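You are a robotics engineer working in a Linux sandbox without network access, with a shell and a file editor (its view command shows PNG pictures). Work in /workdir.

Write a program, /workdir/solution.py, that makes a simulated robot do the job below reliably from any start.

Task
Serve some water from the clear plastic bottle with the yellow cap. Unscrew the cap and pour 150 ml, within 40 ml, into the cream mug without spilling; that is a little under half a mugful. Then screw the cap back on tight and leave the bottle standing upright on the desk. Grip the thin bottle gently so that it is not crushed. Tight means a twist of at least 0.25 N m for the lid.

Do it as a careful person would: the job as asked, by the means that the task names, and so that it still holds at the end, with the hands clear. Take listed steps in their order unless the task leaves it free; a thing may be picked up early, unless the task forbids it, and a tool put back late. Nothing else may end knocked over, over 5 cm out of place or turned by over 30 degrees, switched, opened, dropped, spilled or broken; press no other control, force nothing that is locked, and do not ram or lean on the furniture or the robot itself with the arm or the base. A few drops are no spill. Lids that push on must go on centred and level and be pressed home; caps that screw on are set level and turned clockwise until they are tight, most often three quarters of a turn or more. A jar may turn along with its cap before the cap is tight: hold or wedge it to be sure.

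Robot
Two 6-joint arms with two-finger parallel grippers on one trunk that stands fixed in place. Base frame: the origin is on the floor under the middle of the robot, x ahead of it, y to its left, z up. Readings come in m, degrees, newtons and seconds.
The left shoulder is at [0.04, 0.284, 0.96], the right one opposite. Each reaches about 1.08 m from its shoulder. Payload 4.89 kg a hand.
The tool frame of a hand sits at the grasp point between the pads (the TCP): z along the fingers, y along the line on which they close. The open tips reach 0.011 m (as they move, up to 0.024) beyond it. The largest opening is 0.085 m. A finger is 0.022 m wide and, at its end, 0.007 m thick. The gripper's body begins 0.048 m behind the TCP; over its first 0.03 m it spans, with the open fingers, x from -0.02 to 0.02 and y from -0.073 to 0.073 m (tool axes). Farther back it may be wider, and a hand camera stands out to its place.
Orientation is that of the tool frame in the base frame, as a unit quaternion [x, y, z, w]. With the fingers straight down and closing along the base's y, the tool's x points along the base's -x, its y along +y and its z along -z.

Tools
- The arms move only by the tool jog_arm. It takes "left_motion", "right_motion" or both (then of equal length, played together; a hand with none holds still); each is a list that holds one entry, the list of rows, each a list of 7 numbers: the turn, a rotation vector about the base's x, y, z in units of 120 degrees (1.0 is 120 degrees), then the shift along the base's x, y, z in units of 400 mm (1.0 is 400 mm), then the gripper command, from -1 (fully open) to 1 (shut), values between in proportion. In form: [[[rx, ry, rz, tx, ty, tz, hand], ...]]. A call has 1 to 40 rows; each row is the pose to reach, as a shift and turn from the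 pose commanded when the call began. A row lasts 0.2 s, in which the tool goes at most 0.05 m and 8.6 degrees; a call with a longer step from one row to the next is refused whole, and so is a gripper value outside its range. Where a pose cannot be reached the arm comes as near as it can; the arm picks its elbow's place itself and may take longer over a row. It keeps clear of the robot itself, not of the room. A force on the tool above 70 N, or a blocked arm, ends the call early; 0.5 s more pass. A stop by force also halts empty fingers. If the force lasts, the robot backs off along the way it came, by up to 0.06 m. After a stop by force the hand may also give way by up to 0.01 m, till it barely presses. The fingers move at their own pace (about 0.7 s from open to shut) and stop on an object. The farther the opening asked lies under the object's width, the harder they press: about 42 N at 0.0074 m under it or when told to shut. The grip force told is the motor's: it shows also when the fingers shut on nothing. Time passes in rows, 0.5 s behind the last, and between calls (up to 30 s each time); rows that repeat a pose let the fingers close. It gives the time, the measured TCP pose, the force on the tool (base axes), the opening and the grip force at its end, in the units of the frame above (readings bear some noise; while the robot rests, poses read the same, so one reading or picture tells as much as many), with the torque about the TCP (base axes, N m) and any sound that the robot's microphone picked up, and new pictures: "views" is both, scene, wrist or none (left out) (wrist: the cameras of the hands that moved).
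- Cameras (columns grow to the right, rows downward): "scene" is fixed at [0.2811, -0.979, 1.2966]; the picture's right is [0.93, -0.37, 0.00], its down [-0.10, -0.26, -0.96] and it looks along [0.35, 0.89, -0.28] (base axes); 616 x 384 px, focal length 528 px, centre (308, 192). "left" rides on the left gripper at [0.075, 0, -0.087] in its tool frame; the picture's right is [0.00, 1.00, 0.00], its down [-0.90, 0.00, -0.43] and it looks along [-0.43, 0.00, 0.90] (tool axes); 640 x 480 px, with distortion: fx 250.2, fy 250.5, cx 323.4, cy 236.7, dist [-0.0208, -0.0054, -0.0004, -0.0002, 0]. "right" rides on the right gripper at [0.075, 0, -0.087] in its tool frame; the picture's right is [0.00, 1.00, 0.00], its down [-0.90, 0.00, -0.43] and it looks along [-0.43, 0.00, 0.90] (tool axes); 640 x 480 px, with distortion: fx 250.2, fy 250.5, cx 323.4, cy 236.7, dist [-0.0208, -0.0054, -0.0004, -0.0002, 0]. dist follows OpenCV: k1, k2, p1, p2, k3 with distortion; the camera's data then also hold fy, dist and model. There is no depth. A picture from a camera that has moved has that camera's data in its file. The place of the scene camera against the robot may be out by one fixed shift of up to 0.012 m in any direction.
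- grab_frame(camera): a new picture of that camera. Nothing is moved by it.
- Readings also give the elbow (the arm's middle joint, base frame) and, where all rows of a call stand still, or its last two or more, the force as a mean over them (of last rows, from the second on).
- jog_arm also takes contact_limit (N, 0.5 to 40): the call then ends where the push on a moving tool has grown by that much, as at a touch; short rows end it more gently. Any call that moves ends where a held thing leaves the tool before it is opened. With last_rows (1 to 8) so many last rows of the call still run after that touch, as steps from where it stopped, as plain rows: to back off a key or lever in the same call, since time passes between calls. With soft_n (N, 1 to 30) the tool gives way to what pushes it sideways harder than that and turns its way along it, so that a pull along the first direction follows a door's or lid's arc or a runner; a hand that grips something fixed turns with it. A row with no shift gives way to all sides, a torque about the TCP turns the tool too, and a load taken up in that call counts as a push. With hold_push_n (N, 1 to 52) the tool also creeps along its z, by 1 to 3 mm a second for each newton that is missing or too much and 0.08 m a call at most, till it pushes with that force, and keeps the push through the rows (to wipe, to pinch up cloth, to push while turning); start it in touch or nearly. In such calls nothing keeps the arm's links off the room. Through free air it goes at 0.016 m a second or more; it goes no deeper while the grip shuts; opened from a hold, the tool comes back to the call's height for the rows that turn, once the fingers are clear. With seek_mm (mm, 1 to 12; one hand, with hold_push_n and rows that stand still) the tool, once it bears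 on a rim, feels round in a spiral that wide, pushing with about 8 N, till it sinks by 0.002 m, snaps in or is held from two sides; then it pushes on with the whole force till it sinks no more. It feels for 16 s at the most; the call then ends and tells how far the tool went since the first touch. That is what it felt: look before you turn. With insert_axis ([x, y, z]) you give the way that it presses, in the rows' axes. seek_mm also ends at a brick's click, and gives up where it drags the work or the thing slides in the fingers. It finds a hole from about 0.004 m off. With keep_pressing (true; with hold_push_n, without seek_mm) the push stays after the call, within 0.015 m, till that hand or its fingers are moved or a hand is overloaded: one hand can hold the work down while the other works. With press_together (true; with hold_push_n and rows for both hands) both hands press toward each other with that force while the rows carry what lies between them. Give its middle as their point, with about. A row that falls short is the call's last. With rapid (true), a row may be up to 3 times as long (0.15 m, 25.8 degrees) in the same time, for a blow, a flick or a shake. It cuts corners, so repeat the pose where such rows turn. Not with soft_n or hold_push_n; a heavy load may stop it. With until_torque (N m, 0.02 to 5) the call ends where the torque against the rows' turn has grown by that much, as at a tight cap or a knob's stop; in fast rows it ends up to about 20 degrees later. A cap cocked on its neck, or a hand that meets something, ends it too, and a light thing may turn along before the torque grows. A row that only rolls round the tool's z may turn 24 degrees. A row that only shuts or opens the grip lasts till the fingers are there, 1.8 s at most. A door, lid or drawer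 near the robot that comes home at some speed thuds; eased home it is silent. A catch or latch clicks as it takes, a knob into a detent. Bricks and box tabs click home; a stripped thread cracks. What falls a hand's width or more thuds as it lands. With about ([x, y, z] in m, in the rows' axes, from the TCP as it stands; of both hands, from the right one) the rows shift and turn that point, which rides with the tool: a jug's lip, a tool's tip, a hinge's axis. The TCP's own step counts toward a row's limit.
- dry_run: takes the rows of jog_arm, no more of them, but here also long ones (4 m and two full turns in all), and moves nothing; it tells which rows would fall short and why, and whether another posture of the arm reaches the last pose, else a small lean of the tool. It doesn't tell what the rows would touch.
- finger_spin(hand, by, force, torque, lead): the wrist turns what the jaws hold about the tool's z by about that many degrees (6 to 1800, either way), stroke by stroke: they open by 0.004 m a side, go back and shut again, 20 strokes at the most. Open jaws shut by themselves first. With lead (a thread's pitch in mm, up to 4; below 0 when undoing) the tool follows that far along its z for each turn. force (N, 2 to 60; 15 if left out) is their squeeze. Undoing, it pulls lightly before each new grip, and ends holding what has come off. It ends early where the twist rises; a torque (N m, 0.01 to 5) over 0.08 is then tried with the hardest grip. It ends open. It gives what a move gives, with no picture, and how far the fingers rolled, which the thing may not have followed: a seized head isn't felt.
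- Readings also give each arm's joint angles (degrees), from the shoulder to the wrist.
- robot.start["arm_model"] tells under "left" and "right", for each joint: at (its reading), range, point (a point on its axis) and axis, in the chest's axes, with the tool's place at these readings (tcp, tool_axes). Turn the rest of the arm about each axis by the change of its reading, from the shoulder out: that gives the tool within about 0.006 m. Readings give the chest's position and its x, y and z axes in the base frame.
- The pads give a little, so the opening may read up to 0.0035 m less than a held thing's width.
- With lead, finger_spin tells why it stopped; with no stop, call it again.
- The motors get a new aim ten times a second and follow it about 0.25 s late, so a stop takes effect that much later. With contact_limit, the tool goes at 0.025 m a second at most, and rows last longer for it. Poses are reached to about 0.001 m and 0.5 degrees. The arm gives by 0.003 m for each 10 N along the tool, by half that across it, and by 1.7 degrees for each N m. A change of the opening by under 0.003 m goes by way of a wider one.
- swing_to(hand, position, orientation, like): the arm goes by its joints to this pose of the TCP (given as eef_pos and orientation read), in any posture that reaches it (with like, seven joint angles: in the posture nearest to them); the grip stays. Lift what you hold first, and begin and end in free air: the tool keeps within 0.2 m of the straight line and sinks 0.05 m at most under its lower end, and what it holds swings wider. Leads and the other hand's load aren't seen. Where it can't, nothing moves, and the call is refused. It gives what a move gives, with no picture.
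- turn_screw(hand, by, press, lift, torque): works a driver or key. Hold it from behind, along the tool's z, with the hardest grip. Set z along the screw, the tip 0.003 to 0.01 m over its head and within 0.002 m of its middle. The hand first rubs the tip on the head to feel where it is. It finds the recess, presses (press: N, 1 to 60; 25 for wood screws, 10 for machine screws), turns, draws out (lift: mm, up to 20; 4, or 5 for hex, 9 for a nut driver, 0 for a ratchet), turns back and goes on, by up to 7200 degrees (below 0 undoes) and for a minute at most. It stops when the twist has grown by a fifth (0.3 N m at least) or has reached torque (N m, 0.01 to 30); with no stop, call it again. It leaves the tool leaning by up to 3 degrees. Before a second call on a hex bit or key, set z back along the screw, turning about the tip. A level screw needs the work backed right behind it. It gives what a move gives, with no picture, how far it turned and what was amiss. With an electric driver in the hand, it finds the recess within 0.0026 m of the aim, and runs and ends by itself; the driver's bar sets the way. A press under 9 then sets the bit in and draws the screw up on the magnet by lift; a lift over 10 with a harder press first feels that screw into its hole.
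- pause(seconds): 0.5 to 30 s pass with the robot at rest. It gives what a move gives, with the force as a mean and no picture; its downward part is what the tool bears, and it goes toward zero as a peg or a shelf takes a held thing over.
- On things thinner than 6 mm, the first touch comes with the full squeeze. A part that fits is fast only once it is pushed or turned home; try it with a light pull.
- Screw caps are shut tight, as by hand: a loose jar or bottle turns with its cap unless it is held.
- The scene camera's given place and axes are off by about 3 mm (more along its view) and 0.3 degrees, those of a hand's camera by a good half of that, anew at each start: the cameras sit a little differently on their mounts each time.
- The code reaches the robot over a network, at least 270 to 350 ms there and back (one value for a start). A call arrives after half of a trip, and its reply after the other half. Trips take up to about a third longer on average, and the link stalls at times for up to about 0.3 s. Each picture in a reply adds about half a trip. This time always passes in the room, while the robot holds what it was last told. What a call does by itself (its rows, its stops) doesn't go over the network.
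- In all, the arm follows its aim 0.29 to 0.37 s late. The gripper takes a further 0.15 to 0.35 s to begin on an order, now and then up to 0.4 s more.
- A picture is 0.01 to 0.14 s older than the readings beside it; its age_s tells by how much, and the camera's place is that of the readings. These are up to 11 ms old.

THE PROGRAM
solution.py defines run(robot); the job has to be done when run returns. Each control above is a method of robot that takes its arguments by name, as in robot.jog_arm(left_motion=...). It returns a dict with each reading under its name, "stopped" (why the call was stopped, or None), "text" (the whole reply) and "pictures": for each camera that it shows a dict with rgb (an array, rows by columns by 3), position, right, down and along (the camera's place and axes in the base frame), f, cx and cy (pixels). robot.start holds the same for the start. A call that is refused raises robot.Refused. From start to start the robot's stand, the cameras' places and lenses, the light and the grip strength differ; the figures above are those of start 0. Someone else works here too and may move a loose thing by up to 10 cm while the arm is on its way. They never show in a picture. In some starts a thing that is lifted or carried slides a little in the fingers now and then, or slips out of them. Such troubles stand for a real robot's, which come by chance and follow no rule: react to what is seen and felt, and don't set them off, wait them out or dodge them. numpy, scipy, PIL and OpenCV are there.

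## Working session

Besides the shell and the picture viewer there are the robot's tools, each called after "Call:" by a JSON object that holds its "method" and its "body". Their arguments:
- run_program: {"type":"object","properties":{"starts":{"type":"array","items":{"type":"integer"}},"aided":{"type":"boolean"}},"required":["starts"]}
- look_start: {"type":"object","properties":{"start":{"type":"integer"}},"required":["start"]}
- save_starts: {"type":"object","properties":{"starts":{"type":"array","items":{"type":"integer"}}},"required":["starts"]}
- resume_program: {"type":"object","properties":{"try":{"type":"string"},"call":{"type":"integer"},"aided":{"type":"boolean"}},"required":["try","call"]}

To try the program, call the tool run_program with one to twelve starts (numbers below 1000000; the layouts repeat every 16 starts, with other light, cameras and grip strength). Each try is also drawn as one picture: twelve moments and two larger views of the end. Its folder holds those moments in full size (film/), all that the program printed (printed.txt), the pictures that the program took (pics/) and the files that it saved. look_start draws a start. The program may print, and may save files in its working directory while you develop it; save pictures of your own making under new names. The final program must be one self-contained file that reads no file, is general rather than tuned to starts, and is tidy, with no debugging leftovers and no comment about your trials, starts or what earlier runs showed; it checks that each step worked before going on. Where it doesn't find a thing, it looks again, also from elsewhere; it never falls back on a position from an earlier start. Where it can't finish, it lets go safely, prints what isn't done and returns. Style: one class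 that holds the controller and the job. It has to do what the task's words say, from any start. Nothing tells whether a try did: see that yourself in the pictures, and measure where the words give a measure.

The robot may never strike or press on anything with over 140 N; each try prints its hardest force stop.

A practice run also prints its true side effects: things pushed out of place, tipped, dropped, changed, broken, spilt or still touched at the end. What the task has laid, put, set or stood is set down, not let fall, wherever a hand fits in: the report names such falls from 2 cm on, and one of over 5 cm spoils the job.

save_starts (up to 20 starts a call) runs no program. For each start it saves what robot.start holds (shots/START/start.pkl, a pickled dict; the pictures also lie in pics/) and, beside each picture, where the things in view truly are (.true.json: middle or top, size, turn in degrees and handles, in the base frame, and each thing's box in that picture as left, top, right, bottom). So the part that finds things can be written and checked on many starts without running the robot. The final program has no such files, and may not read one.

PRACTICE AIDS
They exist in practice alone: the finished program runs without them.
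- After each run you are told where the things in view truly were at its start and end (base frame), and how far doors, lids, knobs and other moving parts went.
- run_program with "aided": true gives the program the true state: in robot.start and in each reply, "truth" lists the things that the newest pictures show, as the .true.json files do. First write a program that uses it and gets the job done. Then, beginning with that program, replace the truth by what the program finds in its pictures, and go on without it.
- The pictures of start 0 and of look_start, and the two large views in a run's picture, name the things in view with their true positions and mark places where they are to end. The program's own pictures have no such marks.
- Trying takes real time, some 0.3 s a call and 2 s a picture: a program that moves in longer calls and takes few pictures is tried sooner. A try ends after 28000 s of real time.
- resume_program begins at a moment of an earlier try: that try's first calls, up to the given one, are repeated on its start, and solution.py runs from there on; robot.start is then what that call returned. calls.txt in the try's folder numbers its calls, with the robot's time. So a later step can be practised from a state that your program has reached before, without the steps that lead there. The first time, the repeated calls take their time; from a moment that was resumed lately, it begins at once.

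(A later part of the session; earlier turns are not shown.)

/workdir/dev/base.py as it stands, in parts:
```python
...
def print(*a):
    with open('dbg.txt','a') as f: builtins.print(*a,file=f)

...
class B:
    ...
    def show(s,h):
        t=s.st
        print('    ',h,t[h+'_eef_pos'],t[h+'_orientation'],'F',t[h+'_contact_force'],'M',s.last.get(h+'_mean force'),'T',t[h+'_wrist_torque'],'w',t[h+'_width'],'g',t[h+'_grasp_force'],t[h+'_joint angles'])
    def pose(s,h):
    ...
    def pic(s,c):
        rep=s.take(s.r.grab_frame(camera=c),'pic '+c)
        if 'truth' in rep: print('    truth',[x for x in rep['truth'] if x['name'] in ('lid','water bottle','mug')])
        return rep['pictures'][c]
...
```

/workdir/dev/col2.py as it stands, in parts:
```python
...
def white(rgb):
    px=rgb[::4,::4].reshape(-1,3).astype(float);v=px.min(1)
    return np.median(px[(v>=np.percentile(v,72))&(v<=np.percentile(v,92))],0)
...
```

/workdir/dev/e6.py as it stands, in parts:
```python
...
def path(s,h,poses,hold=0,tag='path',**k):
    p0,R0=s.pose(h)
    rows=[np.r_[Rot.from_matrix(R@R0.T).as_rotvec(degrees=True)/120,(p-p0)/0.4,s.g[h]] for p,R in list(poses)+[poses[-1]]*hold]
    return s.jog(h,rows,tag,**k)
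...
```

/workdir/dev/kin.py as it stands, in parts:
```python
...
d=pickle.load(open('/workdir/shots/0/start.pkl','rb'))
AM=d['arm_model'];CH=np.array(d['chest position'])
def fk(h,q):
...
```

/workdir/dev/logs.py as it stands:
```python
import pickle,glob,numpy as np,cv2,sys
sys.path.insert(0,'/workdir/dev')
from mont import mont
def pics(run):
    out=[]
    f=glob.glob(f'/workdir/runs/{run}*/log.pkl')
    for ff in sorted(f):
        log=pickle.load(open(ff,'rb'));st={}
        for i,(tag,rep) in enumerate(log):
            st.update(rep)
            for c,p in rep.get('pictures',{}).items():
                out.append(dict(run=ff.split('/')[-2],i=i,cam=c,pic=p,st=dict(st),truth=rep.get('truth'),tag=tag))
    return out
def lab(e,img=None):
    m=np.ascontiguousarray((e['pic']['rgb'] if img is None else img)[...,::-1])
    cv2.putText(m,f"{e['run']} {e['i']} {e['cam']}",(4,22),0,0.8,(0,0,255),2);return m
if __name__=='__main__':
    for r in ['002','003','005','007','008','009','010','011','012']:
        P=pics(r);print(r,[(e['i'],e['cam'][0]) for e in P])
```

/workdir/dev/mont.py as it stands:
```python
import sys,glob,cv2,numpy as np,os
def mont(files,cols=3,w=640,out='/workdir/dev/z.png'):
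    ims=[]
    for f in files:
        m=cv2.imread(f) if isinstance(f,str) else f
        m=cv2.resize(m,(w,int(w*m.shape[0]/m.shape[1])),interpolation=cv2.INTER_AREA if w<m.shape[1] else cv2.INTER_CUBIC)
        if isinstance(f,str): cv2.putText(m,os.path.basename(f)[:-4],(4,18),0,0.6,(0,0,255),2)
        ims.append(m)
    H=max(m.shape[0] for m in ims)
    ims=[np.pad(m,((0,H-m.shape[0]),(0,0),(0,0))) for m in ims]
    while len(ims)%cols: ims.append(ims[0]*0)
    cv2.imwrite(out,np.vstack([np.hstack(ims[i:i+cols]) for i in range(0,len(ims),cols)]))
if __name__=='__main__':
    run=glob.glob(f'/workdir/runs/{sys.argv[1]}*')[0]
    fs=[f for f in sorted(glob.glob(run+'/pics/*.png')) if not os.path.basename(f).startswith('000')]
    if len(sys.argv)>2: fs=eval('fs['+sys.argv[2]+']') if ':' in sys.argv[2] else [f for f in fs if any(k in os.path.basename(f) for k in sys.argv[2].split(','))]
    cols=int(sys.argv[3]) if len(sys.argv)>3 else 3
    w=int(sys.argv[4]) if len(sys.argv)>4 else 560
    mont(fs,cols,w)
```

View /workdir/dev/z.png

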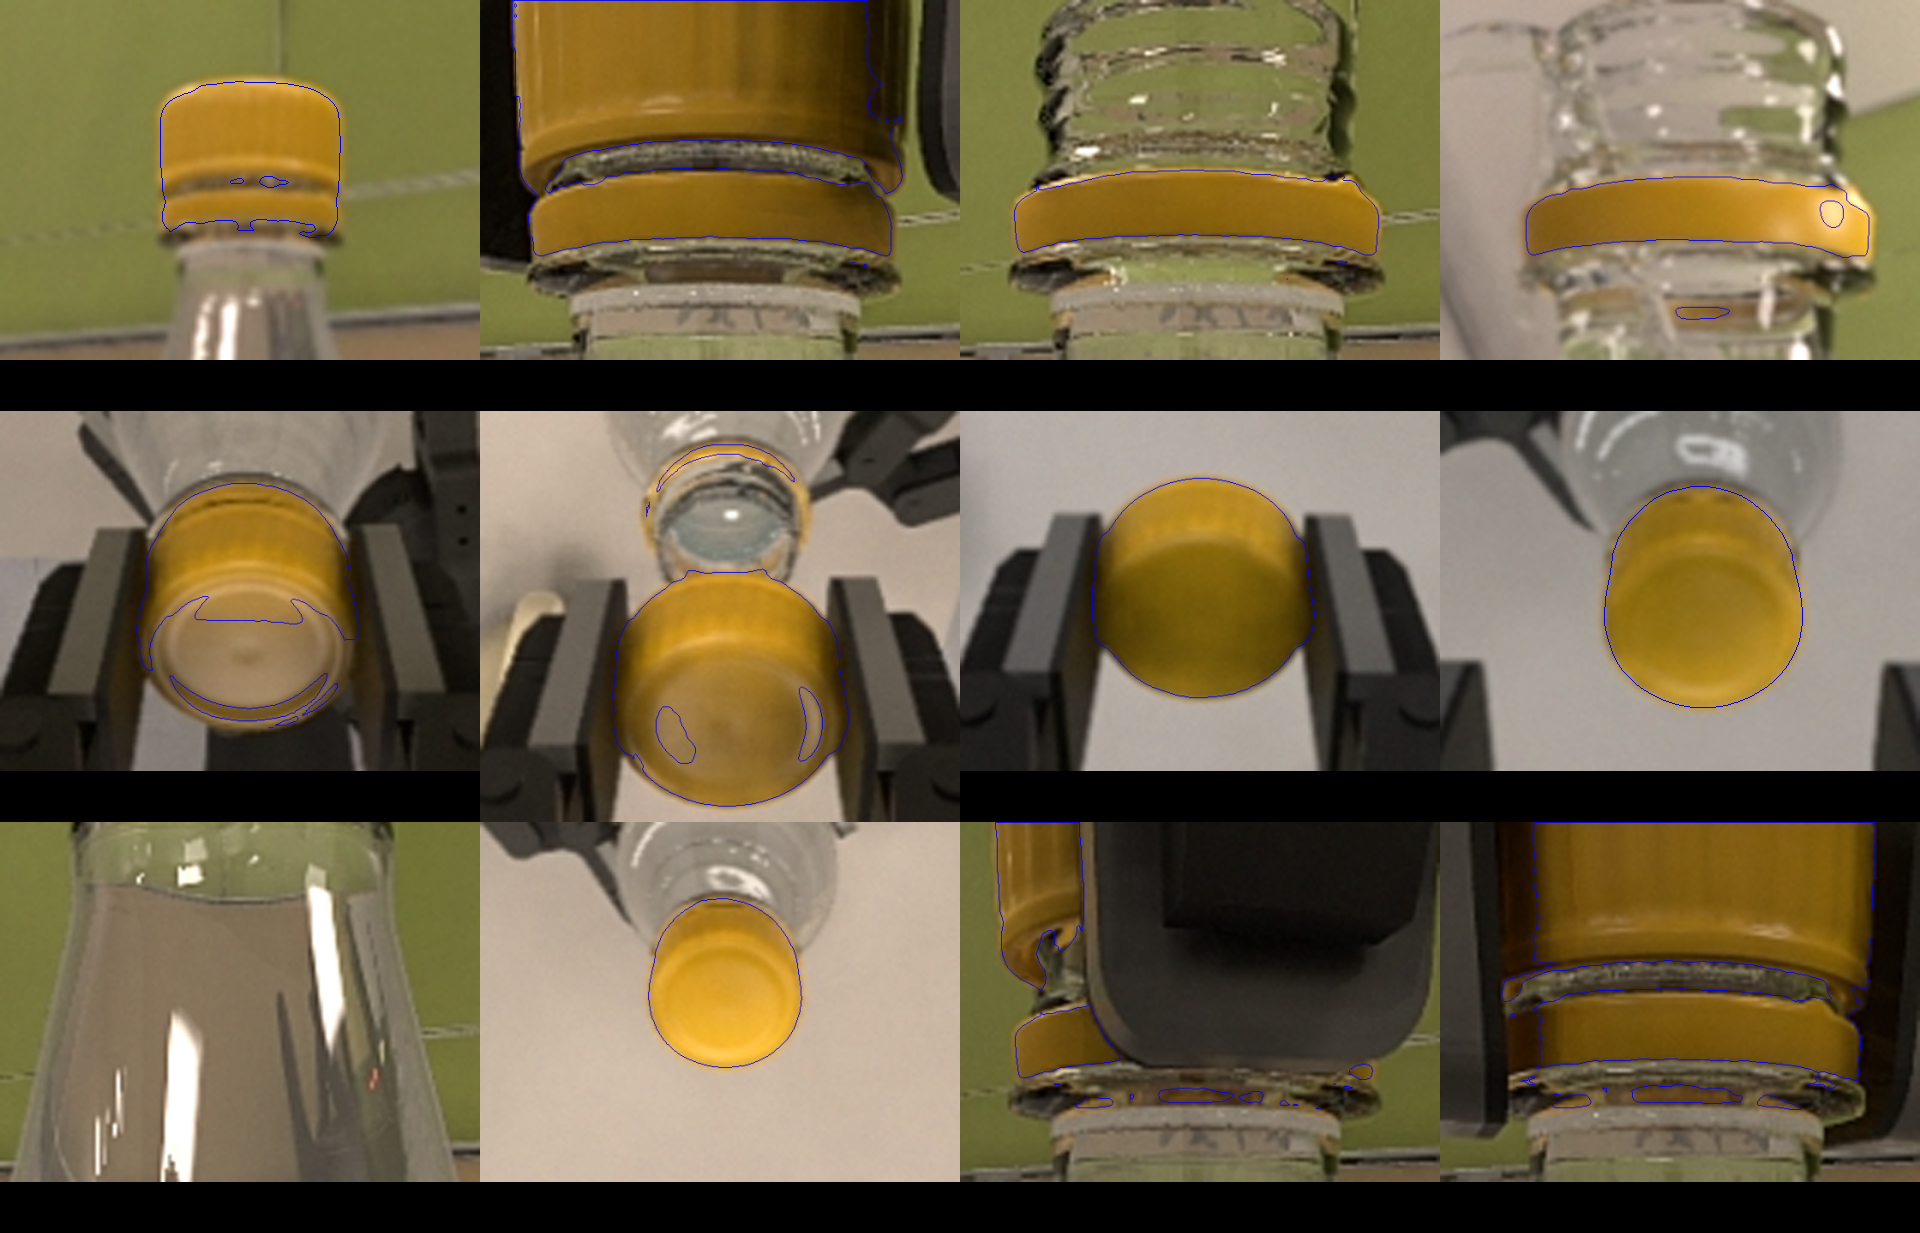

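```bash
mkdir -p /workdir/dev && cd /workdir && cat > dev/main.py <<'EOF'
"""Serve 150 ml of water from the bottle with the yellow cap into the cream mug.

The right hand holds the bottle from the side and weighs what it pours. The left
hand works the cap from above, and its camera watches the desk.
"""
import cv2
import numpy as np
from scipy.optimize import least_squares
from scipy.spatial.transform import Rotation

X, Y, UP = np.eye(3)


class WaterServer:
    """The controller and the job. Lengths are in m, angles in degrees."""

    # The bottle, as heights over its foot.
    RING_HEIGHT, LIP_HEIGHT, CAP_HEIGHT = 0.199, 0.213, 0.2095
    LIP_RADIUS = 0.0108
    GRIP_HEIGHT = 0.113
    THREAD_PITCH = 0.0037

    # Round things as circles: radius, height over the thing's middle, and
    # whether only the half toward the camera can be seen.
    CAP = ((0.016, -0.0065, False), (0.016, 0.0045, False), (0.0145, 0.0065, False))
    RING = ((0.0156, -0.0025, True), (0.0156, 0.0015, True), (0.0148, 0.0025, True))
    CAP_ON_RING = ((0.0156, -0.013, True),) + CAP
    MUG = ((0.037, -0.0475, False), (0.039, 0.0475, False))
    MUG_HEIGHT, MUG_REACH = 0.095, 0.077

    # The weight (N) that the bottle keeps at a tilt, and the way of its lip.
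    KEPT_WEIGHT = (2.0, 3.0, 3.45, 3.75, 4.05, 4.35, 4.6, 4.9, 5.3)
    KEPT_TILT = (88.0, 84.2, 82.2, 80.0, 78.0, 75.5, 72.0, 68.0, 60.0)
    LIP_TILTS = (0, 30, 45, 60, 66, 72, 82, 90)
    LIP_RISE = (0.285, 0.26, 0.225, 0.182, 0.163, 0.145, 0.125, 0.12)
    LIP_BACK = (0.125, 0.075, 0.05, 0.006, 0, 0, 0, 0)

    SERVING_ML, SERVING_TOLERANCE_ML, NEWTON_PER_ML = 150, 40, 0.00981
    GENTLE_FORCE, FIRMEST_FORCE = 15.0, 22.0
    TIGHT_TORQUE, ENOUGH_TORQUE = 0.43, 0.33
    FULL_OPENING = 0.085
    WRIST_LIMIT = 168.0
    LEFT_SHOULDER, LEFT_REACH = np.array([0.04, 0.284, 0.0]), 0.71
    SIDE_POSTURE = (10, 30, 0, 110, 50, -70, 0)

    ANGLES = np.linspace(0, 2 * np.pi, 48, endpoint=False)
    DIRECTIONS = np.c_[np.cos(ANGLES), np.sin(ANGLES)]

    def __init__(self, robot):
        self.robot = robot
        self.state = dict(robot.start)
        self.white = {name: self.white_point(picture["rgb"])
                      for name, picture in robot.start["pictures"].items()}
        self.opening = {"left": self.FULL_OPENING, "right": self.FULL_OPENING}
        self.desk = None            # height of the desk
        self.foot = None            # where the bottle stands, or last stood
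        self.mug = None             # the middle of the mug's foot
        self.azimuth = None         # the way that the right fingers point
        self.ring = None            # the neck ring, in the right tool's frame
        self.pivot = None           # the bottle's axis between the right pads
        self.cap = None             # the held cap, in the left tool's frame
        self.hold_width = 0.0585
        self.hold_force = self.GENTLE_FORCE
        self.holding_bottle = False
        self.bottle_lifted = False

    # ------------------------------------------------------------ geometry

    @staticmethod
    def unit(vector):
        return vector / np.linalg.norm(vector)

    @staticmethod
    def flat(vector):
        return np.array([vector[0], vector[1], 0.0])

    @staticmethod
    def turn(axis, angle):
        return Rotation.from_rotvec(axis * angle, degrees=True).as_matrix()

    @staticmethod
    def turn_between(start, end):
        """The least rotation that takes one direction to another."""
        return Rotation.align_vectors([end], [start])[0].as_matrix()

    @classmethod
    def sideways(cls, azimuth, tilt=0.0):
        """Level fingers, camera on top, rolled to their left by the tilt."""
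        return cls.turn(UP, azimuth) @ np.c_[UP, -Y, X] @ cls.turn(UP, -tilt)

    @classmethod
    def downward(cls, yaw=0.0, lean=0.0):
        """Fingers down, leaning away from the camera's side by the lean."""
        return cls.turn(UP, yaw) @ cls.turn(Y, -lean) @ np.diag([-1.0, 1.0, -1.0])

    # -------------------------------------------------------------- motion

    def call(self, control, **arguments):
        reply = getattr(self.robot, control)(**arguments)
        self.state.update(reply)
        return reply

    def pose(self, hand):
        return (np.array(self.state[hand + "_eef_pos"]),
                Rotation.from_quat(self.state[hand + "_orientation"]).as_matrix())

    def in_tool(self, hand, point):
        position, rotation = self.pose(hand)
        return rotation.T @ (point - position)

    def in_room(self, hand, point):
        position, rotation = self.pose(hand)
        return position + rotation @ point

    def jog(self, hand, steps, **options):
        """Play (turn, shift) rows; return why the call was stopped, if it was."""
        grip = 1 - 2 * self.opening[hand] / self.FULL_OPENING
        rows = [np.r_[turn / 120, shift / 0.4, grip].tolist() for turn, shift in steps]
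        return self.call("jog_arm", **{hand + "_motion": [rows]}, **options)["stopped"]

    def shift(self, hand, by=0 * UP, turn=0 * UP, step=0.03, angle=7.0, rest=0, **options):
        count = np.ceil(max(np.linalg.norm(by) / step, np.linalg.norm(turn) / angle, 1))
        count = int(min(count, 40 - rest))
        parts = [min(row / count, 1) for row in range(1, count + rest + 1)]
        return self.jog(hand, [(turn * part, by * part) for part in parts], **options)

    def way_to(self, hand, position, rotation):
        now, facing = self.pose(hand)
        return Rotation.from_matrix(rotation @ facing.T).as_rotvec(degrees=True), position - now

    def move(self, hand, position, rotation=None, **options):
        """Go straight to a pose, and check that an unstopped move got there."""
        rotation = self.pose(hand)[1] if rotation is None else rotation
        for _ in range(2):
            turn, by = self.way_to(hand, position, rotation)
            stopped = self.shift(hand, by, turn, **options)
            turn, by = self.way_to(hand, position, rotation)
            if stopped or (np.linalg.norm(by) < 0.004 and np.linalg.norm(turn) < 2.5):
                return stopped
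        raise RuntimeError(f"the {hand} hand can't reach {position.round(3)}")

    def set_opening(self, hand, width):
        self.opening[hand] = width
        self.shift(hand, rest=2)

    def wrist(self):
        return self.state["left_joint angles"][-1]

    def roll_left(self, wrist_angle):
        self.shift("left", turn=UP * (wrist_angle - self.wrist()), angle=16)

    def load(self, hand, seconds=1.0):
        """The weight that a hand bears (N)."""
        return -self.call("pause", seconds=seconds)[hand + "_mean force"][2]

    # -------------------------------------------------------------- vision

    @staticmethod
    def white_point(rgb):
        """The colour of the bright, plain surfaces: the camera's colour cast."""
        pixels = rgb[::4, ::4].reshape(-1, 3).astype(np.float32)
        brightness = pixels.min(axis=1)
        low, high = np.percentile(brightness, (72, 92))
        return np.median(pixels[(brightness >= low) & (brightness <= high)], axis=0)

    def develop(self, camera, picture):
        """Add maps of brightness, lack of blue and excess of red to a picture."""
        rgb = cv2.GaussianBlur(picture["rgb"].astype(np.float32), (0, 0), 0.7)
        red, green, blue = cv2.split(rgb / self.white[camera])
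        level = (red + green) / 2 + 1e-3
        return dict(picture, camera=camera, level=level, warmth=1 - blue / level,
                    redness=(red - green) / level, position=np.array(picture["position"]),
                    axes=np.array([picture[key] for key in ("right", "down", "along")]))

    def look(self, camera):
        return self.develop(camera, self.call("grab_frame", camera=camera)["pictures"][camera])

    @staticmethod
    def project(view, points):
        local = (points - view["position"]) @ view["axes"].T
        x, y = local[:, :2].T / np.maximum(local[:, 2], 1e-3)
        k1, k2, p1, p2, k3 = view.get("dist", (0,) * 5)
        square = np.minimum(x * x + y * y, 4.0)
        gain = 1 + square * (k1 + square * (k2 + square * k3))
        u = x * gain + 2 * p1 * x * y + p2 * (square + 2 * x * x)
        v = y * gain + 2 * p2 * x * y + p1 * (square + 2 * y * y)
        return np.c_[view["cx"] + view["f"] * u, view["cy"] + view.get("fy", view["f"]) * v]

    @staticmethod
    def yellow(view):
        """Scores that pass 1 on the cap's plastic: as it is, and paled by glare."""
        level, warmth, redness = view["level"], view["warmth"], view["redness"]
        hue = np.minimum(redness / 0.115, (0.6 - redness) / 0.2)
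        return [np.minimum(hue, np.minimum(warmth / least, level * warmth / 0.17))
                for least in (0.42, 0.22)]

    @staticmethod
    def cream(view):
        """Scores that pass 1 on the mug's glaze."""
        warmth, redness = (cv2.GaussianBlur(view[key], (0, 0), 1) for key in ("warmth", "redness"))
        hue = np.minimum((redness + 0.03) / 0.03, (0.16 - redness) / 0.05)
        pale = np.minimum(hue, np.minimum((0.5 - warmth) / 0.1, view["level"] / 0.3))
        return [np.minimum(pale, warmth / least) for least in (0.08, 0.105)]

    @staticmethod
    def outlines(score, thinnest):
        """Outlines of the blobs in a score map, without parts thinner than so many pixels."""
        zoom = 2
        mask = (cv2.resize(score, None, fx=zoom, fy=zoom) > 1).astype(np.uint8)
        blobs = cv2.findContours(mask, cv2.RETR_EXTERNAL, cv2.CHAIN_APPROX_NONE)[0]
        cv2.drawContours(mask, [blob for blob in blobs if len(blob) < 2500], -1, 1, cv2.FILLED)
        radius = max(1.0, thinnest * zoom / 2)
        core = (cv2.distanceTransform(mask, cv2.DIST_L2, 5) > radius).astype(np.uint8)
        mask &= cv2.distanceTransform(1 - core, cv2.DIST_L2, 5) <= radius + 1
        blobs = cv2.findContours(mask, cv2.RETR_EXTERNAL, cv2.CHAIN_APPROX_NONE)[0]
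        return [(blob[:, 0] + 0.5) / zoom - 0.5 for blob in blobs if len(blob) > 25 * zoom]

    def silhouette(self, view, shape, middle, axis):
        """How far a round thing reaches in the picture, in each direction."""
        toward = view["position"] - middle
        toward = self.unit(toward - axis * (toward @ axis))
        spokes = self.DIRECTIONS @ np.array([toward, np.cross(axis, toward)])
        front = spokes[self.DIRECTIONS[:, 0] > -0.01]
        points = np.vstack([middle + axis * height + radius * (front if half else spokes)
                            for radius, height, half in shape])
        return (self.project(view, points) @ self.DIRECTIONS.T).max(axis=0)

    def fit(self, view, outline, shape, axis, usable=True, height=None):
        """Place a round thing so that it fills an outline; give its middle and the misfit."""
        reach = outline @ self.DIRECTIONS.T
        tips = outline[reach.argmax(axis=0)]
        corner = np.array(view["level"].shape[::-1]) - 2
        usable = usable & np.all((tips > 1) & (tips < corner), axis=1)
        if usable.sum() < 18:
            return None, np.inf
        reach = reach.max(axis=0) + 0.25
        size = np.ptp(outline, axis=0).max()
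        ray = np.r_[(outline.mean(axis=0) - (view["cx"], view["cy"])) / view["f"], 1] @ view["axes"]
        depth = view["f"] * 2.3 * shape[0][0] / size
        guess = view["position"] + ray * depth

        def misses(middle):
            miss = (self.silhouette(view, shape, middle, axis) - reach)[usable]
            return miss if height is None else np.r_[miss, [(middle[2] - height) * 2e3] * 8]

        if height is not None and ray[2] < -0.05:
            guess = view["position"] + ray * (height - view["position"][2]) / ray[2]
        result = least_squares(misses, guess, loss="soft_l1", f_scale=0.5,
                               x_scale=0.01, xtol=1e-5, ftol=1e-4, max_nfev=30)
        return result.x, np.abs(result.fun[:usable.sum()]).mean() / (size + 25)

    def find(self, view, scores, shapes, accept, axis=UP, thinnest=1.5, worst=0.02, **options):
        """The middle of the best fitting acceptable blob, or None. Shapes come
        with the height of their middle over the point that is wanted."""
        best = None
        for score in scores:
            for outline in self.outlines(score, thinnest):
                for shape, offset in shapes:
                    middle, misfit = self.fit(view, outline, shape, axis, **options)
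                    if misfit < worst and accept(middle - axis * offset):
                        best, worst = middle - axis * offset, misfit
        return best

    def fuse(self, sightings):
        """Join (view, point) pairs; a view tells the bearing better than the range."""
        total, weighted = np.zeros((3, 3)), np.zeros(3)
        for view, point in sightings:
            distance = np.linalg.norm(point - view["position"])
            along = np.outer(*[(point - view["position"]) / distance] * 2)
            across = 0.009 if view["camera"] == "scene" else 0.001 + 0.003 * distance
            depth = across + distance ** 2 / (view["f"] * 0.032)
            weight = (np.eye(3) - along) / across ** 2 + along / depth ** 2
            total, weighted = total + weight, weighted + weight @ point
        return np.linalg.solve(total, weighted)

    def sight_cap(self, view, near=None, within=0.17):
        """The cap on the standing bottle, as a list of one sighting or of none."""
        def accept(point):
            if near is None:
                return 0.4 < point[0] < 1.15 and abs(point[1]) < 0.6 and 0.8 < point[2] < 1.15
            ray = self.unit(near - view["position"])
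            slack = 0.15 * np.linalg.norm(near - view["position"])
            off = point - near
            off -= ray * np.clip(off @ ray, -slack, slack)
            return np.linalg.norm(off) < within and abs(off[2]) < 0.03

        point = self.find(view, self.yellow(view), ((self.CAP_ON_RING, 0), (self.CAP, 0)), accept)
        return [] if point is None else [(view, point)]

    def sight_mug(self, view):
        """The middle of the mug's foot, or None."""
        def accept(point):
            near = self.foot if self.mug is None else self.mug
            return abs(point[2] - self.desk) < 0.006 and np.linalg.norm(point - near) < 0.45

        middle = self.desk + self.MUG_HEIGHT / 2
        thinnest = 0.022 * view["f"] / max(view["position"][2] - middle, 0.2)
        foot = self.find(view, self.cream(view), ((self.MUG, self.MUG_HEIGHT / 2),), accept,
                         thinnest=thinnest, worst=0.025, height=middle)
        return None if foot is None else self.flat(foot) + UP * self.desk

    def sight_ring(self):
        """The neck ring of the bottle between the right fingers, in the tool's frame."""
        view, rotation = self.look("right"), self.pose("right")[1]
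        shapes = ((self.RING, 0), (self.CAP_ON_RING, self.CAP_HEIGHT - self.RING_HEIGHT))
        axis, ring = X, None

        def accept(point):
            return np.linalg.norm(self.in_tool("right", point) - 0.07 * X) < 0.075

        for _ in range(2):
            point = self.find(view, self.yellow(view)[:1], shapes, accept, rotation @ axis, 6)
            if point is None:
                break
            ring = self.in_tool("right", point)
            if self.pivot is None:
                break
            axis = self.unit(ring - self.pivot)
        return ring

    def sight_held_cap(self):
        """The cap between the left fingers, in the tool's frame."""
        view = self.look("left")

        def accept(point):
            return np.linalg.norm(self.in_tool("left", point) - 0.01 * UP) < 0.03

        point = self.find(view, self.yellow(view), ((self.CAP, 0),), accept, -self.pose("left")[1][:, 2],
                          thinnest=10, usable=np.abs(self.DIRECTIONS[:, 1]) > 0.55)
        return None if point is None else self.in_tool("left", point)
EOF
cat > dev/tv.py <<'EOF'
import sys,types,time,pickle,json,numpy as np
sys.path.insert(0,'/workdir/dev')
from logs import *
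import main
from main import *
np.set_printoptions(precision=1,suppress=True,linewidth=200)
def server(s):
    r=types.SimpleNamespace(start=pickle.load(open(f'/workdir/shots/{s}/start.pkl','rb')))
    return WaterServer(r)
def mm(a,b): return None if a is None else (a-b)*1000
if __name__=='__main__':
  if 's' in sys.argv[1]:
    for s in range(16):
        w=server(s);T={t['name']:np.array(t['centre']) for t in json.load(open(f'shots/{s}/pics/000_scene.true.json'))['things']}
        c=T['lid'];m=np.array([0.74,c[1]+.212,.75]);w.desk=.75;w.foot=c*[1,1,0]+[0,0,.75]
        o=[];t=time.time()
        for cam,p in w.robot.start['pictures'].items():
            v=w.develop(cam,p);S=w.sight_cap(v)
            o.append(f"{cam[0]}: cap {mm(S[0][1] if S else None,c)} mug {mm(w.sight_mug(v),m)}")
        print(s,*o,round(time.time()-t,1))
  if 'l' in sys.argv[1]:
    for r in ['002','003','005','008','010','011','012','014']:
        for e in pics(r)[:14]:
            w=server(int(e['run'].split('start')[1]));w.state.update(e['st']);w.desk=.75
            T={t['name']:np.array(t['centre']) for t in e['truth'] or []}
            v=w.develop(e['cam'],e['pic']);w.look=lambda c:v;w.foot=np.array([.8,0,.75])
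            o=[]
            if 'lid' in T and T['lid'][2]<0.961: S=w.sight_cap(v,T['lid']);o.append(f"cap {mm(S[0][1] if S else None,T['lid'])}")
            if 'mug' in T: o.append(f"mug {mm(w.sight_mug(v),T['mug']-[0,0,.047])}")
            if e['cam']=='right' and 'right_eef_pos' in e['st']:
                o.append(f"ring {mm(w.sight_ring(),0)}")
                if 'water bottle' in T: o.append(f"true {mm(w.in_tool('right',T['water bottle'])+X*0.0925,0)}")
            if e['cam']=='left' and w.state['left_width']<0.04 and 'lid' in T: o.append(f"held {mm(w.sight_held_cap(),0)} true {mm(w.in_tool('left',T['lid']),0)}")
            print(e['run'],e['i'],e['cam'][0],*o)
EOF
python3 dev/tv.py sl
```

```text
0 s: cap [-25.4 -55.2  27.3] mug [11.4 41.1  0. ] r: cap None mug [ 3.2 17.8  0. ] l: cap [-3.1 -1.3  1. ] mug None 1.1
1 s: cap [-25.5  26.5  -8.8] mug [-14.   31.3   0. ] r: cap None mug [-0.6 12.8  0. ] l: cap None mug None 0.7
2 s: cap [-30.9 -38.9 -12.4] mug None r: cap None mug [ 1.5 14.1  0. ] l: cap [  6.9  -6.4 -10.4] mug None 0.7
3 s: cap [-15.3 -32.5   2.3] mug None r: cap None mug [ 2.3 19.   0. ] l: cap None mug None 0.6
4 s: cap [-16.8  27.6  -4.5] mug [-10.9  42.1   0. ] r: cap None mug [ 0.7 16.6  0. ] l: cap None mug None 0.6
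5 s: cap [-2.8 -0.4  3.4] mug [-4.3 10.4  0. ] r: cap None mug [-1.8 19.   0. ] l: cap None mug None 0.7
6 s: cap [-14.4  14.6  -0.8] mug [-11.5  33.4   0. ] r: cap None mug [ 3.3 26.6  0. ] l: cap None mug None 0.7
7 s: cap [-11.2   2.9   6.6] mug [-18.1  31.5   0. ] r: cap None mug [-0.6 14.5  0. ] l: cap [ 12.2  -8.  -11.9] mug None 0.7
8 s: cap [-34.9 -49.2  -5.7] mug None r: cap None mug [-2.1 13.6  0. ] l: cap [ 2.4 -3.8 -2.6] mug None 0.8
9 s: cap [-1.6 75.3 -9.2] mug None r: cap None mug [-3. 18.  0.] l: cap None mug None 0.6
10 s: cap [-39.7  32.5  28.8] mug [10.7  4.3  0. ] r: cap None mug [ 5.1 14.3  0. ] l: cap None mug None 1.1
11 s: cap [-51.3 -57.7  25. ] mug [24.8 49.   0. ] r: cap [ 6.  -0.4 -5.7] mug [-0.9 10.8  0. ] l: cap None mug None 0.9
12 s: cap [-30.6 -40.3  27.7] mug [20.3 58.1  0. ] r: cap None mug [ 0.7 11.2  0. ] l: cap [ 275.5 -145.7   35.4] mug None 1.2
13 s: cap [  0.7  56.9 -20.4] mug [-2.9 33.4  0. ] r: cap None mug [ 0.5 17.1  0. ] l: cap [234.4 -23.9 -23.5] mug None 1.1
14 s: cap [ 3.  33.3 -3.3] mug [-0.6 45.5  0. ] r: cap [ 19.1   6.  -19.1] mug [-1.3 10.9  0. ] l: cap None mug None 1.0
15 s: cap [ -7.7 -22.   -9.7] mug None r: cap None mug [-3.4 15.5  0. ] l: cap None mug None 1.1
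002_start0 1 r cap [-7.  -4.9  5.2] mug None ring None true [-51.6   0.9 149.8]
002_start0 2 s cap [-29.4 -63.   29.9] mug None
002_start0 4 r cap [12.   7.7  2.6] mug [ 2.5 22.8  0. ] ring None true [108.3  -1.  119.8]
002_start0 6 l cap [  3.9  -1.  -12.7] mug [ 1.  17.5  0. ]
002_start0 13 r cap None mug [ 1.1 19.   0. ] ring None true [108.9   1.1  -0.4]
002_start0 14 s cap [-24.5 -53.6  26.7] mug None
002_start0 15 l cap [ 2.5 -1.1 -8.6] mug [ 1.  17.5  0. ]
002_start0 20 r cap None mug [ 1.2 21.   0. ] ring None true [109.7   0.    0.3]
003_start0 8 r mug [ 1.3 18.8  0. ] ring [101.3   0.8   3.1] true [99.1  0.4  1.4]
003_start0 13 l cap [ 3.8 -0.7 -8.9] mug [ 1.4 17.   0. ]
003_start0 16 l cap [ 3.6 -0.4 -6. ] mug [ 1.7 17.4  0. ]
003_start0 18 l cap [ 2.9 -0.7 -3.7] mug [ 1.7 17.3  0. ]
003_start0 19 r cap None mug [ 1.4 19.   0. ] ring [101.    0.3   2.9] true [99.1  0.4  1.3]
003_start0 20 s cap None mug None
003_start0 22 l mug [ 3.  18.9  0. ] held [-1.1 -2.3 10.6] true [ 0.4 -0.6  8.6]
003_start0 23 r mug [ 1.8 19.6  0. ] ring [101.6   0.6   8.2] true [98.1 -0.   0.1]
003_start0 24 s mug None
005_start1 12 l cap [0.1 1.5 3.5] mug [-0.5 21.4  0. ]
005_start1 15 r cap [0.  2.1 3.3] mug [ 1.5 25.8  0. ] ring [90.1 -1.2  2.2] true [85.5  0.5 -0.5]
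005_start1 17 r cap [14.3 16.8  6.3] mug [ 2.  26.5  0. ] ring [93.9 -6.2 25.7] true [85.5  0.4 -0.4]
005_start1 18 l cap [-2.6  1.2 -1.6] mug [-0.5 22.2  0. ] held [ 4.6 -0.5  6.7] true [ 0.5  0.4 12. ]
005_start1 25 l cap [-2.1 -0.4  0.1] mug [-2.1 21.   0. ] held [ 5.2 -0.6  5.8] true [ 0.8 -0.3 12.4]
005_start1 30 l mug None held [ 5.9 -0.4  4.7] true [ 0.7  0.3 11.8]
005_start1 32 l mug None held [ 5.3 -0.1  5.7] true [ 0.9  0.6 12.4]
005_start1 34 l mug None held [ 4.6 -0.7  5.9] true [ 0.9  0.4 11.9]
005_start1 36 l mug [ 1.8 18.2  0. ] held [ 5.9 -1.3  4.4] true [ 0.6 -0.4 12.3]
005_start1 38 l mug None held [ 7.2 -1.1  3.6] true [ 1.1  0.2 11.8]
005_start1 40 l mug None held [ 6.7 -1.2  4.2] true [ 0.4 -0.1 12.2]
005_start1 42 l mug [ 0.4 22.1  0. ] held [ 7.  -0.7  4.7] true [ 1.2 -0.1 12.2]
005_start1 43 r mug [ 1.4 25.8  0. ] ring [89.6 -0.9  4.6] true [86.5 -0.2 -0.2]
005_start1 45 l mug [ 0.3 22.5  0. ]
008_start1 2 r cap [13.1  8.4  4.7] mug [ 1.8 23.9  0. ] ring None true [109.4   0.  149.9]
008_start1 4 r cap [8.8 6.2 4.9] mug [ 0.5 23.4  0. ] ring None true [108.2  -0.2  80.5]
008_start1 6 r cap None mug [-1.  23.9  0. ] ring None true [108.3  -0.1  -0.8]
008_start1 12 r mug [ 1.1 22.7  0. ] ring None true [108.5  -0.1  -0.3]
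008_start1 17 l cap [ 4.8 -1.4 -4.4] mug [ 1.3 18.   0. ]
008_start1 19 l cap [-0.8 -2.2 -0.3] mug None
008_start1 21 l cap [-0.3  0.7  2.8] mug [-0.9 22.1  0. ]
008_start1 24 l cap [-2.2  0.   0.1] mug [-1.8 19.   0. ]
008_start1 26 l cap [-2.6 -0.1 -1.3] mug [-0.5 19.5  0. ] held [ 4.6 -0.3  8.4] true [ 0.6 -0.1 13.9]
008_start1 29 l mug [ 0.4 23.2  0. ] held [ 7.  -0.9  6.2] true [ 0.1 -0.2 14. ]
008_start1 31 l mug [ 0.3 22.6  0. ] held [-1.4 -1.2 14.6] true [-0.2 -0.2 14.3]
008_start1 34 l mug None held [-2.1 -0.6  9.6] true [ 0.1  0.3 10. ]
008_start1 38 l mug None held [-2.1 -0.7  9.4] true [ 0.3 -0.   9.5]
008_start1 41 l mug None held [-2.1 -0.8  9.3] true [ 0.3 -0.   9.5]
010_start0 12 l cap [-0.3  2.  -1.2] mug [ 1.6 18.8  0. ]
010_start0 19 l mug [ 2.1 18.8  0. ] held [-1.5 -2.2 18.7] true [ 0.9  0.1 15.1]
010_start0 27 r mug [ 2.6 17.7  0. ] ring [90.7  1.  11.9] true [89.6 -0.7  1.8]
010_start3 12 l cap [ 0.6  1.4 -0.7] mug [ 1.6 18.5  0. ]
010_start3 19 l mug [ 2.3 17.8  0. ] held [ 0.3 -0.1 17.4] true [ 0.8  0.  13.7]
010_start3 27 r mug [-1.7 14.6  0. ] ring [91.  -1.8  7.3] true [88.1  0.5  2.2]
011_start0 2 r mug None ring [89.6  0.6 11. ] true [89.4  0.2  1.8]
011_start0 5 r mug None ring [89.8  0.9 11. ] true [88.8  0.7  2. ]
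011_start0 8 r mug None ring [89.7  1.  10.9] true [89.3  0.1  1.7]
011_start0 11 r mug None ring [89.4  0.6 10.3] true [88.6 -0.5  1.5]
011_start0 14 r mug None ring [89.5  0.5 10.7] true [89.   0.3  2.4]
011_start0 17 r mug None ring [89.4  0.4 10.5] true [89.4 -0.4  2.6]
011_start0 20 r mug None ring [89.5  0.6 10.5] true [89.3 -0.2  1.8]
011_start0 23 r mug None ring [89.5  0.5 10.4] true [89.   0.2  2.1]
011_start0 25 s mug None
011_start0 28 r mug [ 2.5 17.5  0. ] ring [89.8  1.4 10.9] true [88.4  0.1  2.2]
012_start0 2 r ring [89.2  0.7  9.7]
012_start0 6 r ring None
012_start0 13 l
014_start1 2 l mug [ 0.8 22.6  0. ] held [-0.2 -1.1  7.4] true [ 0.1 -0.   8.2]
014_start1 5 l mug [ 0.5 22.1  0. ] held [-0.9 -0.7  7.8] true [0.5 0.6 7.6]
014_start1 7 l mug [ 0.6 22.9  0. ] held [-0.8 -1.2  7.1] true [0.7 0.3 8.4]
014_start1 11 l mug [ 0.7 22.3  0. ] held [-1.4 -1.   8.2] true [ 0.8 -0.2  7.6]
014_start1 13 l mug [ 0.9 22.8  0. ] held [-0.4 -1.3  7.4] true [0.1 0.  7.9]
014_start1 17 l mug [ 0.9 22.4  0. ] held [-1.1 -1.   8. ] true [-0.1  0.1  8.2]
014_start1 19 l mug [ 0.8 22.6  0. ] held [-0.9 -1.1  7.7] true [ 0.7 -0.1  7.4]
014_start1 23 l mug [ 0.7 22.3  0. ] held [-0.8 -1.1  7.9] true [ 0.7 -0.6  7.9]
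014_start1 25 l mug [ 0.7 22.5  0. ] held [-1.  -1.   7.2] true [-0.4  0.1  8.3]
014_start1 29 l mug [ 0.8 22.8  0. ] held [-0.6 -1.3  7.8] true [0.7 0.4 8.7]
014_start1 31 l mug [ 0.8 22.6  0. ] held [-0.2 -1.   7.3] true [0.3 0.5 8.5]
014_start1 33 l mug [ 0.7 22.6  0. ] held [-0.4 -1.1  7.4] true [0.4 0.5 8.1]
014_start1 37 l mug [ 0.9 22.3  0. ] held [-0.7 -1.2  7.5] true [0.7 0.1 7.6]
014_start1 39 l mug [ 0.5 22.6  0. ] held [-0.5 -0.8  7.3] true [ 0.5 -0.   7.6]
```

```bash
cd /workdir && python3 - <<'EOF'
s=open('dev/main.py').read()
s=s.replace('''        rgb = cv2.GaussianBlur(picture["rgb"].astype(np.float32), (0, 0), 0.7)
        red, green, blue = cv2.split(rgb / self.white[camera])
''','''        rgb = picture["rgb"].astype(np.float32) / self.white[camera]
        red, green, blue = cv2.split(cv2.GaussianBlur(rgb, (0, 0), 0.7))
''').replace('''dict(picture, camera=camera, level=level, warmth=1 - blue / level,''','''dict(picture, camera=camera, rgb=rgb, level=level, warmth=1 - blue / level,''')
s=s.replace('''        reach = reach.max(axis=0) + 0.25
''','''        reach = reach.max(axis=0) + self.edge_offsets(view, tips)
''')
s=s.replace('''    def silhouette(self''','''    def edge_offsets(self, view, tips):
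        """How far outside each of an outline's tips the colour is half changed (pixels)."""
        offsets = np.linspace(-2.0, 2.5, 19)
        spots = (tips[:, None] + self.DIRECTIONS[:, None] * offsets[:, None]).astype(np.float32)
        colours = cv2.remap(view["rgb"], spots[..., 0], spots[..., 1], cv2.INTER_LINEAR)
        colours -= 0.8 * colours.mean(axis=2, keepdims=True)
        colours -= colours[:, -2:].mean(axis=1, keepdims=True)
        inside = colours[:, :2].mean(axis=1, keepdims=True)
        share = (colours * inside).sum(axis=2) / ((inside * inside).sum(axis=2) + 1e-6)
        return offsets[0] + np.clip(share, 0, 1).mean(axis=1) * np.ptp(offsets)

    def silhouette(self''')
open('dev/main.py','w').write(s)
t=open('dev/tv.py').read().replace("c[1]+.212","c[1]+.231").replace("T['mug']-[0,0,.047]","T['mug']-[0,-0.019,.047]")
open('dev/tv.py','w').write(t)
EOF
cat > dev/ov.py <<'EOF'
from tv import *
def overlay(w,v,outline,shape,mid,axis,size=300):
    c=outline.mean(0);r=int(np.ptp(outline,axis=0).max()*0.75+6);z=size/(2*r)
    M=np.array([[z,0,size/2-c[0]*z],[0,z,size/2-c[1]*z]])
    im=cv2.warpAffine(np.clip(v['rgb'][...,::-1]*170,0,255).astype(np.uint8),M,(size,size),flags=cv2.INTER_CUBIC)
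    f=lambda p:((p@M[:,:2].T+M[:,2])*16).astype(np.int32)
    cv2.polylines(im,[f(outline)],True,(255,0,0),1,cv2.LINE_AA,4)
    if mid is not None:
        t=v['position']-mid;t=w.unit(t-axis*(t@axis));sp=w.DIRECTIONS@np.array([t,np.cross(axis,t)]);sp=np.roll(sp,12,0)
        for rad,h,half in shape: cv2.polylines(im,[f(w.project(v,mid+axis*h+rad*(sp[:25] if half else sp)))],not half,(0,0,255),1,cv2.LINE_AA,4)
    return im
def spy(w,fn):
    rec=[];old=w.fit
    def fit(v,o,sh,ax,**k):
        m,e=old(v,o,sh,ax,**k);rec.append((e,v,o,sh,m,ax));return m,e
    w.fit=fit;out=fn();w.fit=old
    return out,rec
def best(w,fn,near,txt='',size=300):
    out,rec=spy(w,fn)
    rec=[r for r in rec if r[4] is not None]
    if not rec: return np.zeros((size,size,3),np.uint8)
    px=w.project(rec[0][1],np.array([near]))[0]
    rec.sort(key=lambda r:(np.linalg.norm(r[2].mean(0)-px)>0.6*np.ptp(r[2],axis=0).max()+5,r[0]))
    e,v,o,sh,m,ax=rec[0];im=overlay(w,v,o,sh,m,ax,size)
    cv2.putText(im,f'{txt} e={e:.3f}',(3,14),0,0.45,(255,255,255),1)
    cv2.putText(im,f'{(m-near)*1000}',(3,size-6),0,0.45,(255,255,255),1)
    return im
if __name__=='__main__':
    ims=[]
    for s,cam in [(0,'left'),(1,'left'),(10,'left'),(3,'right')]:
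        w=server(s);T={t['name']:np.array(t['centre']) for t in json.load(open(f'shots/{s}/pics/000_scene.true.json'))['things']}
        c=T['lid'];m=np.array([0.74,c[1]+.231,.7975]);w.desk=.75;w.foot=c*[1,1,0]+[0,0,.75]
        v=w.develop(cam,w.robot.start['pictures'][cam]);ims.append(best(w,lambda:w.sight_mug(v),m,f'{s}'))
        if s<2: v=w.develop('scene',w.robot.start['pictures']['scene']);ims.append(best(w,lambda:w.sight_cap(v),c,f'{s}'))
    for r,i,k in [('002',1,'c'),('002',4,'c'),('002',6,'c'),('003',16,'c'),('008',4,'c'),('008',19,'c'),('003',8,'r'),('005',15,'r'),('005',63,'r'),('010',27,'r'),('003',23,'r'),('008',38,'h'),('010',19,'h'),('014',2,'h'),('008',34,'m'),('008',38,'m'),('008',19,'m'),('011',11,'m')]:
        e=[e for e in pics(r) if e['i']==i][0]
        w=server(int(e['run'].split('start')[1]));w.state.update(e['st']);w.desk=.75
        T={t['name']:np.array(t['centre']) for t in e['truth'] or []}
        v=w.develop(e['cam'],e['pic']);w.look=lambda c:v;w.foot=np.array([.8,0,.75])
        if k=='c': im=best(w,lambda:w.sight_cap(v),T['lid']-[0,0,.0005],r)
        if k=='h': im=best(w,lambda:w.sight_held_cap(),T['lid'],r)
        if k=='m': im=best(w,lambda:w.sight_mug(v),T['mug']+[0,.019,0],r)
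        if k=='r': im=best(w,lambda:w.sight_ring(),T['water bottle']+w.pose('right')[1][:,0]*0.0925,r)
        ims.append(im)
    mont(ims,6,300)
EOF
python3 dev/ov.py
```

```text
(no output)
```

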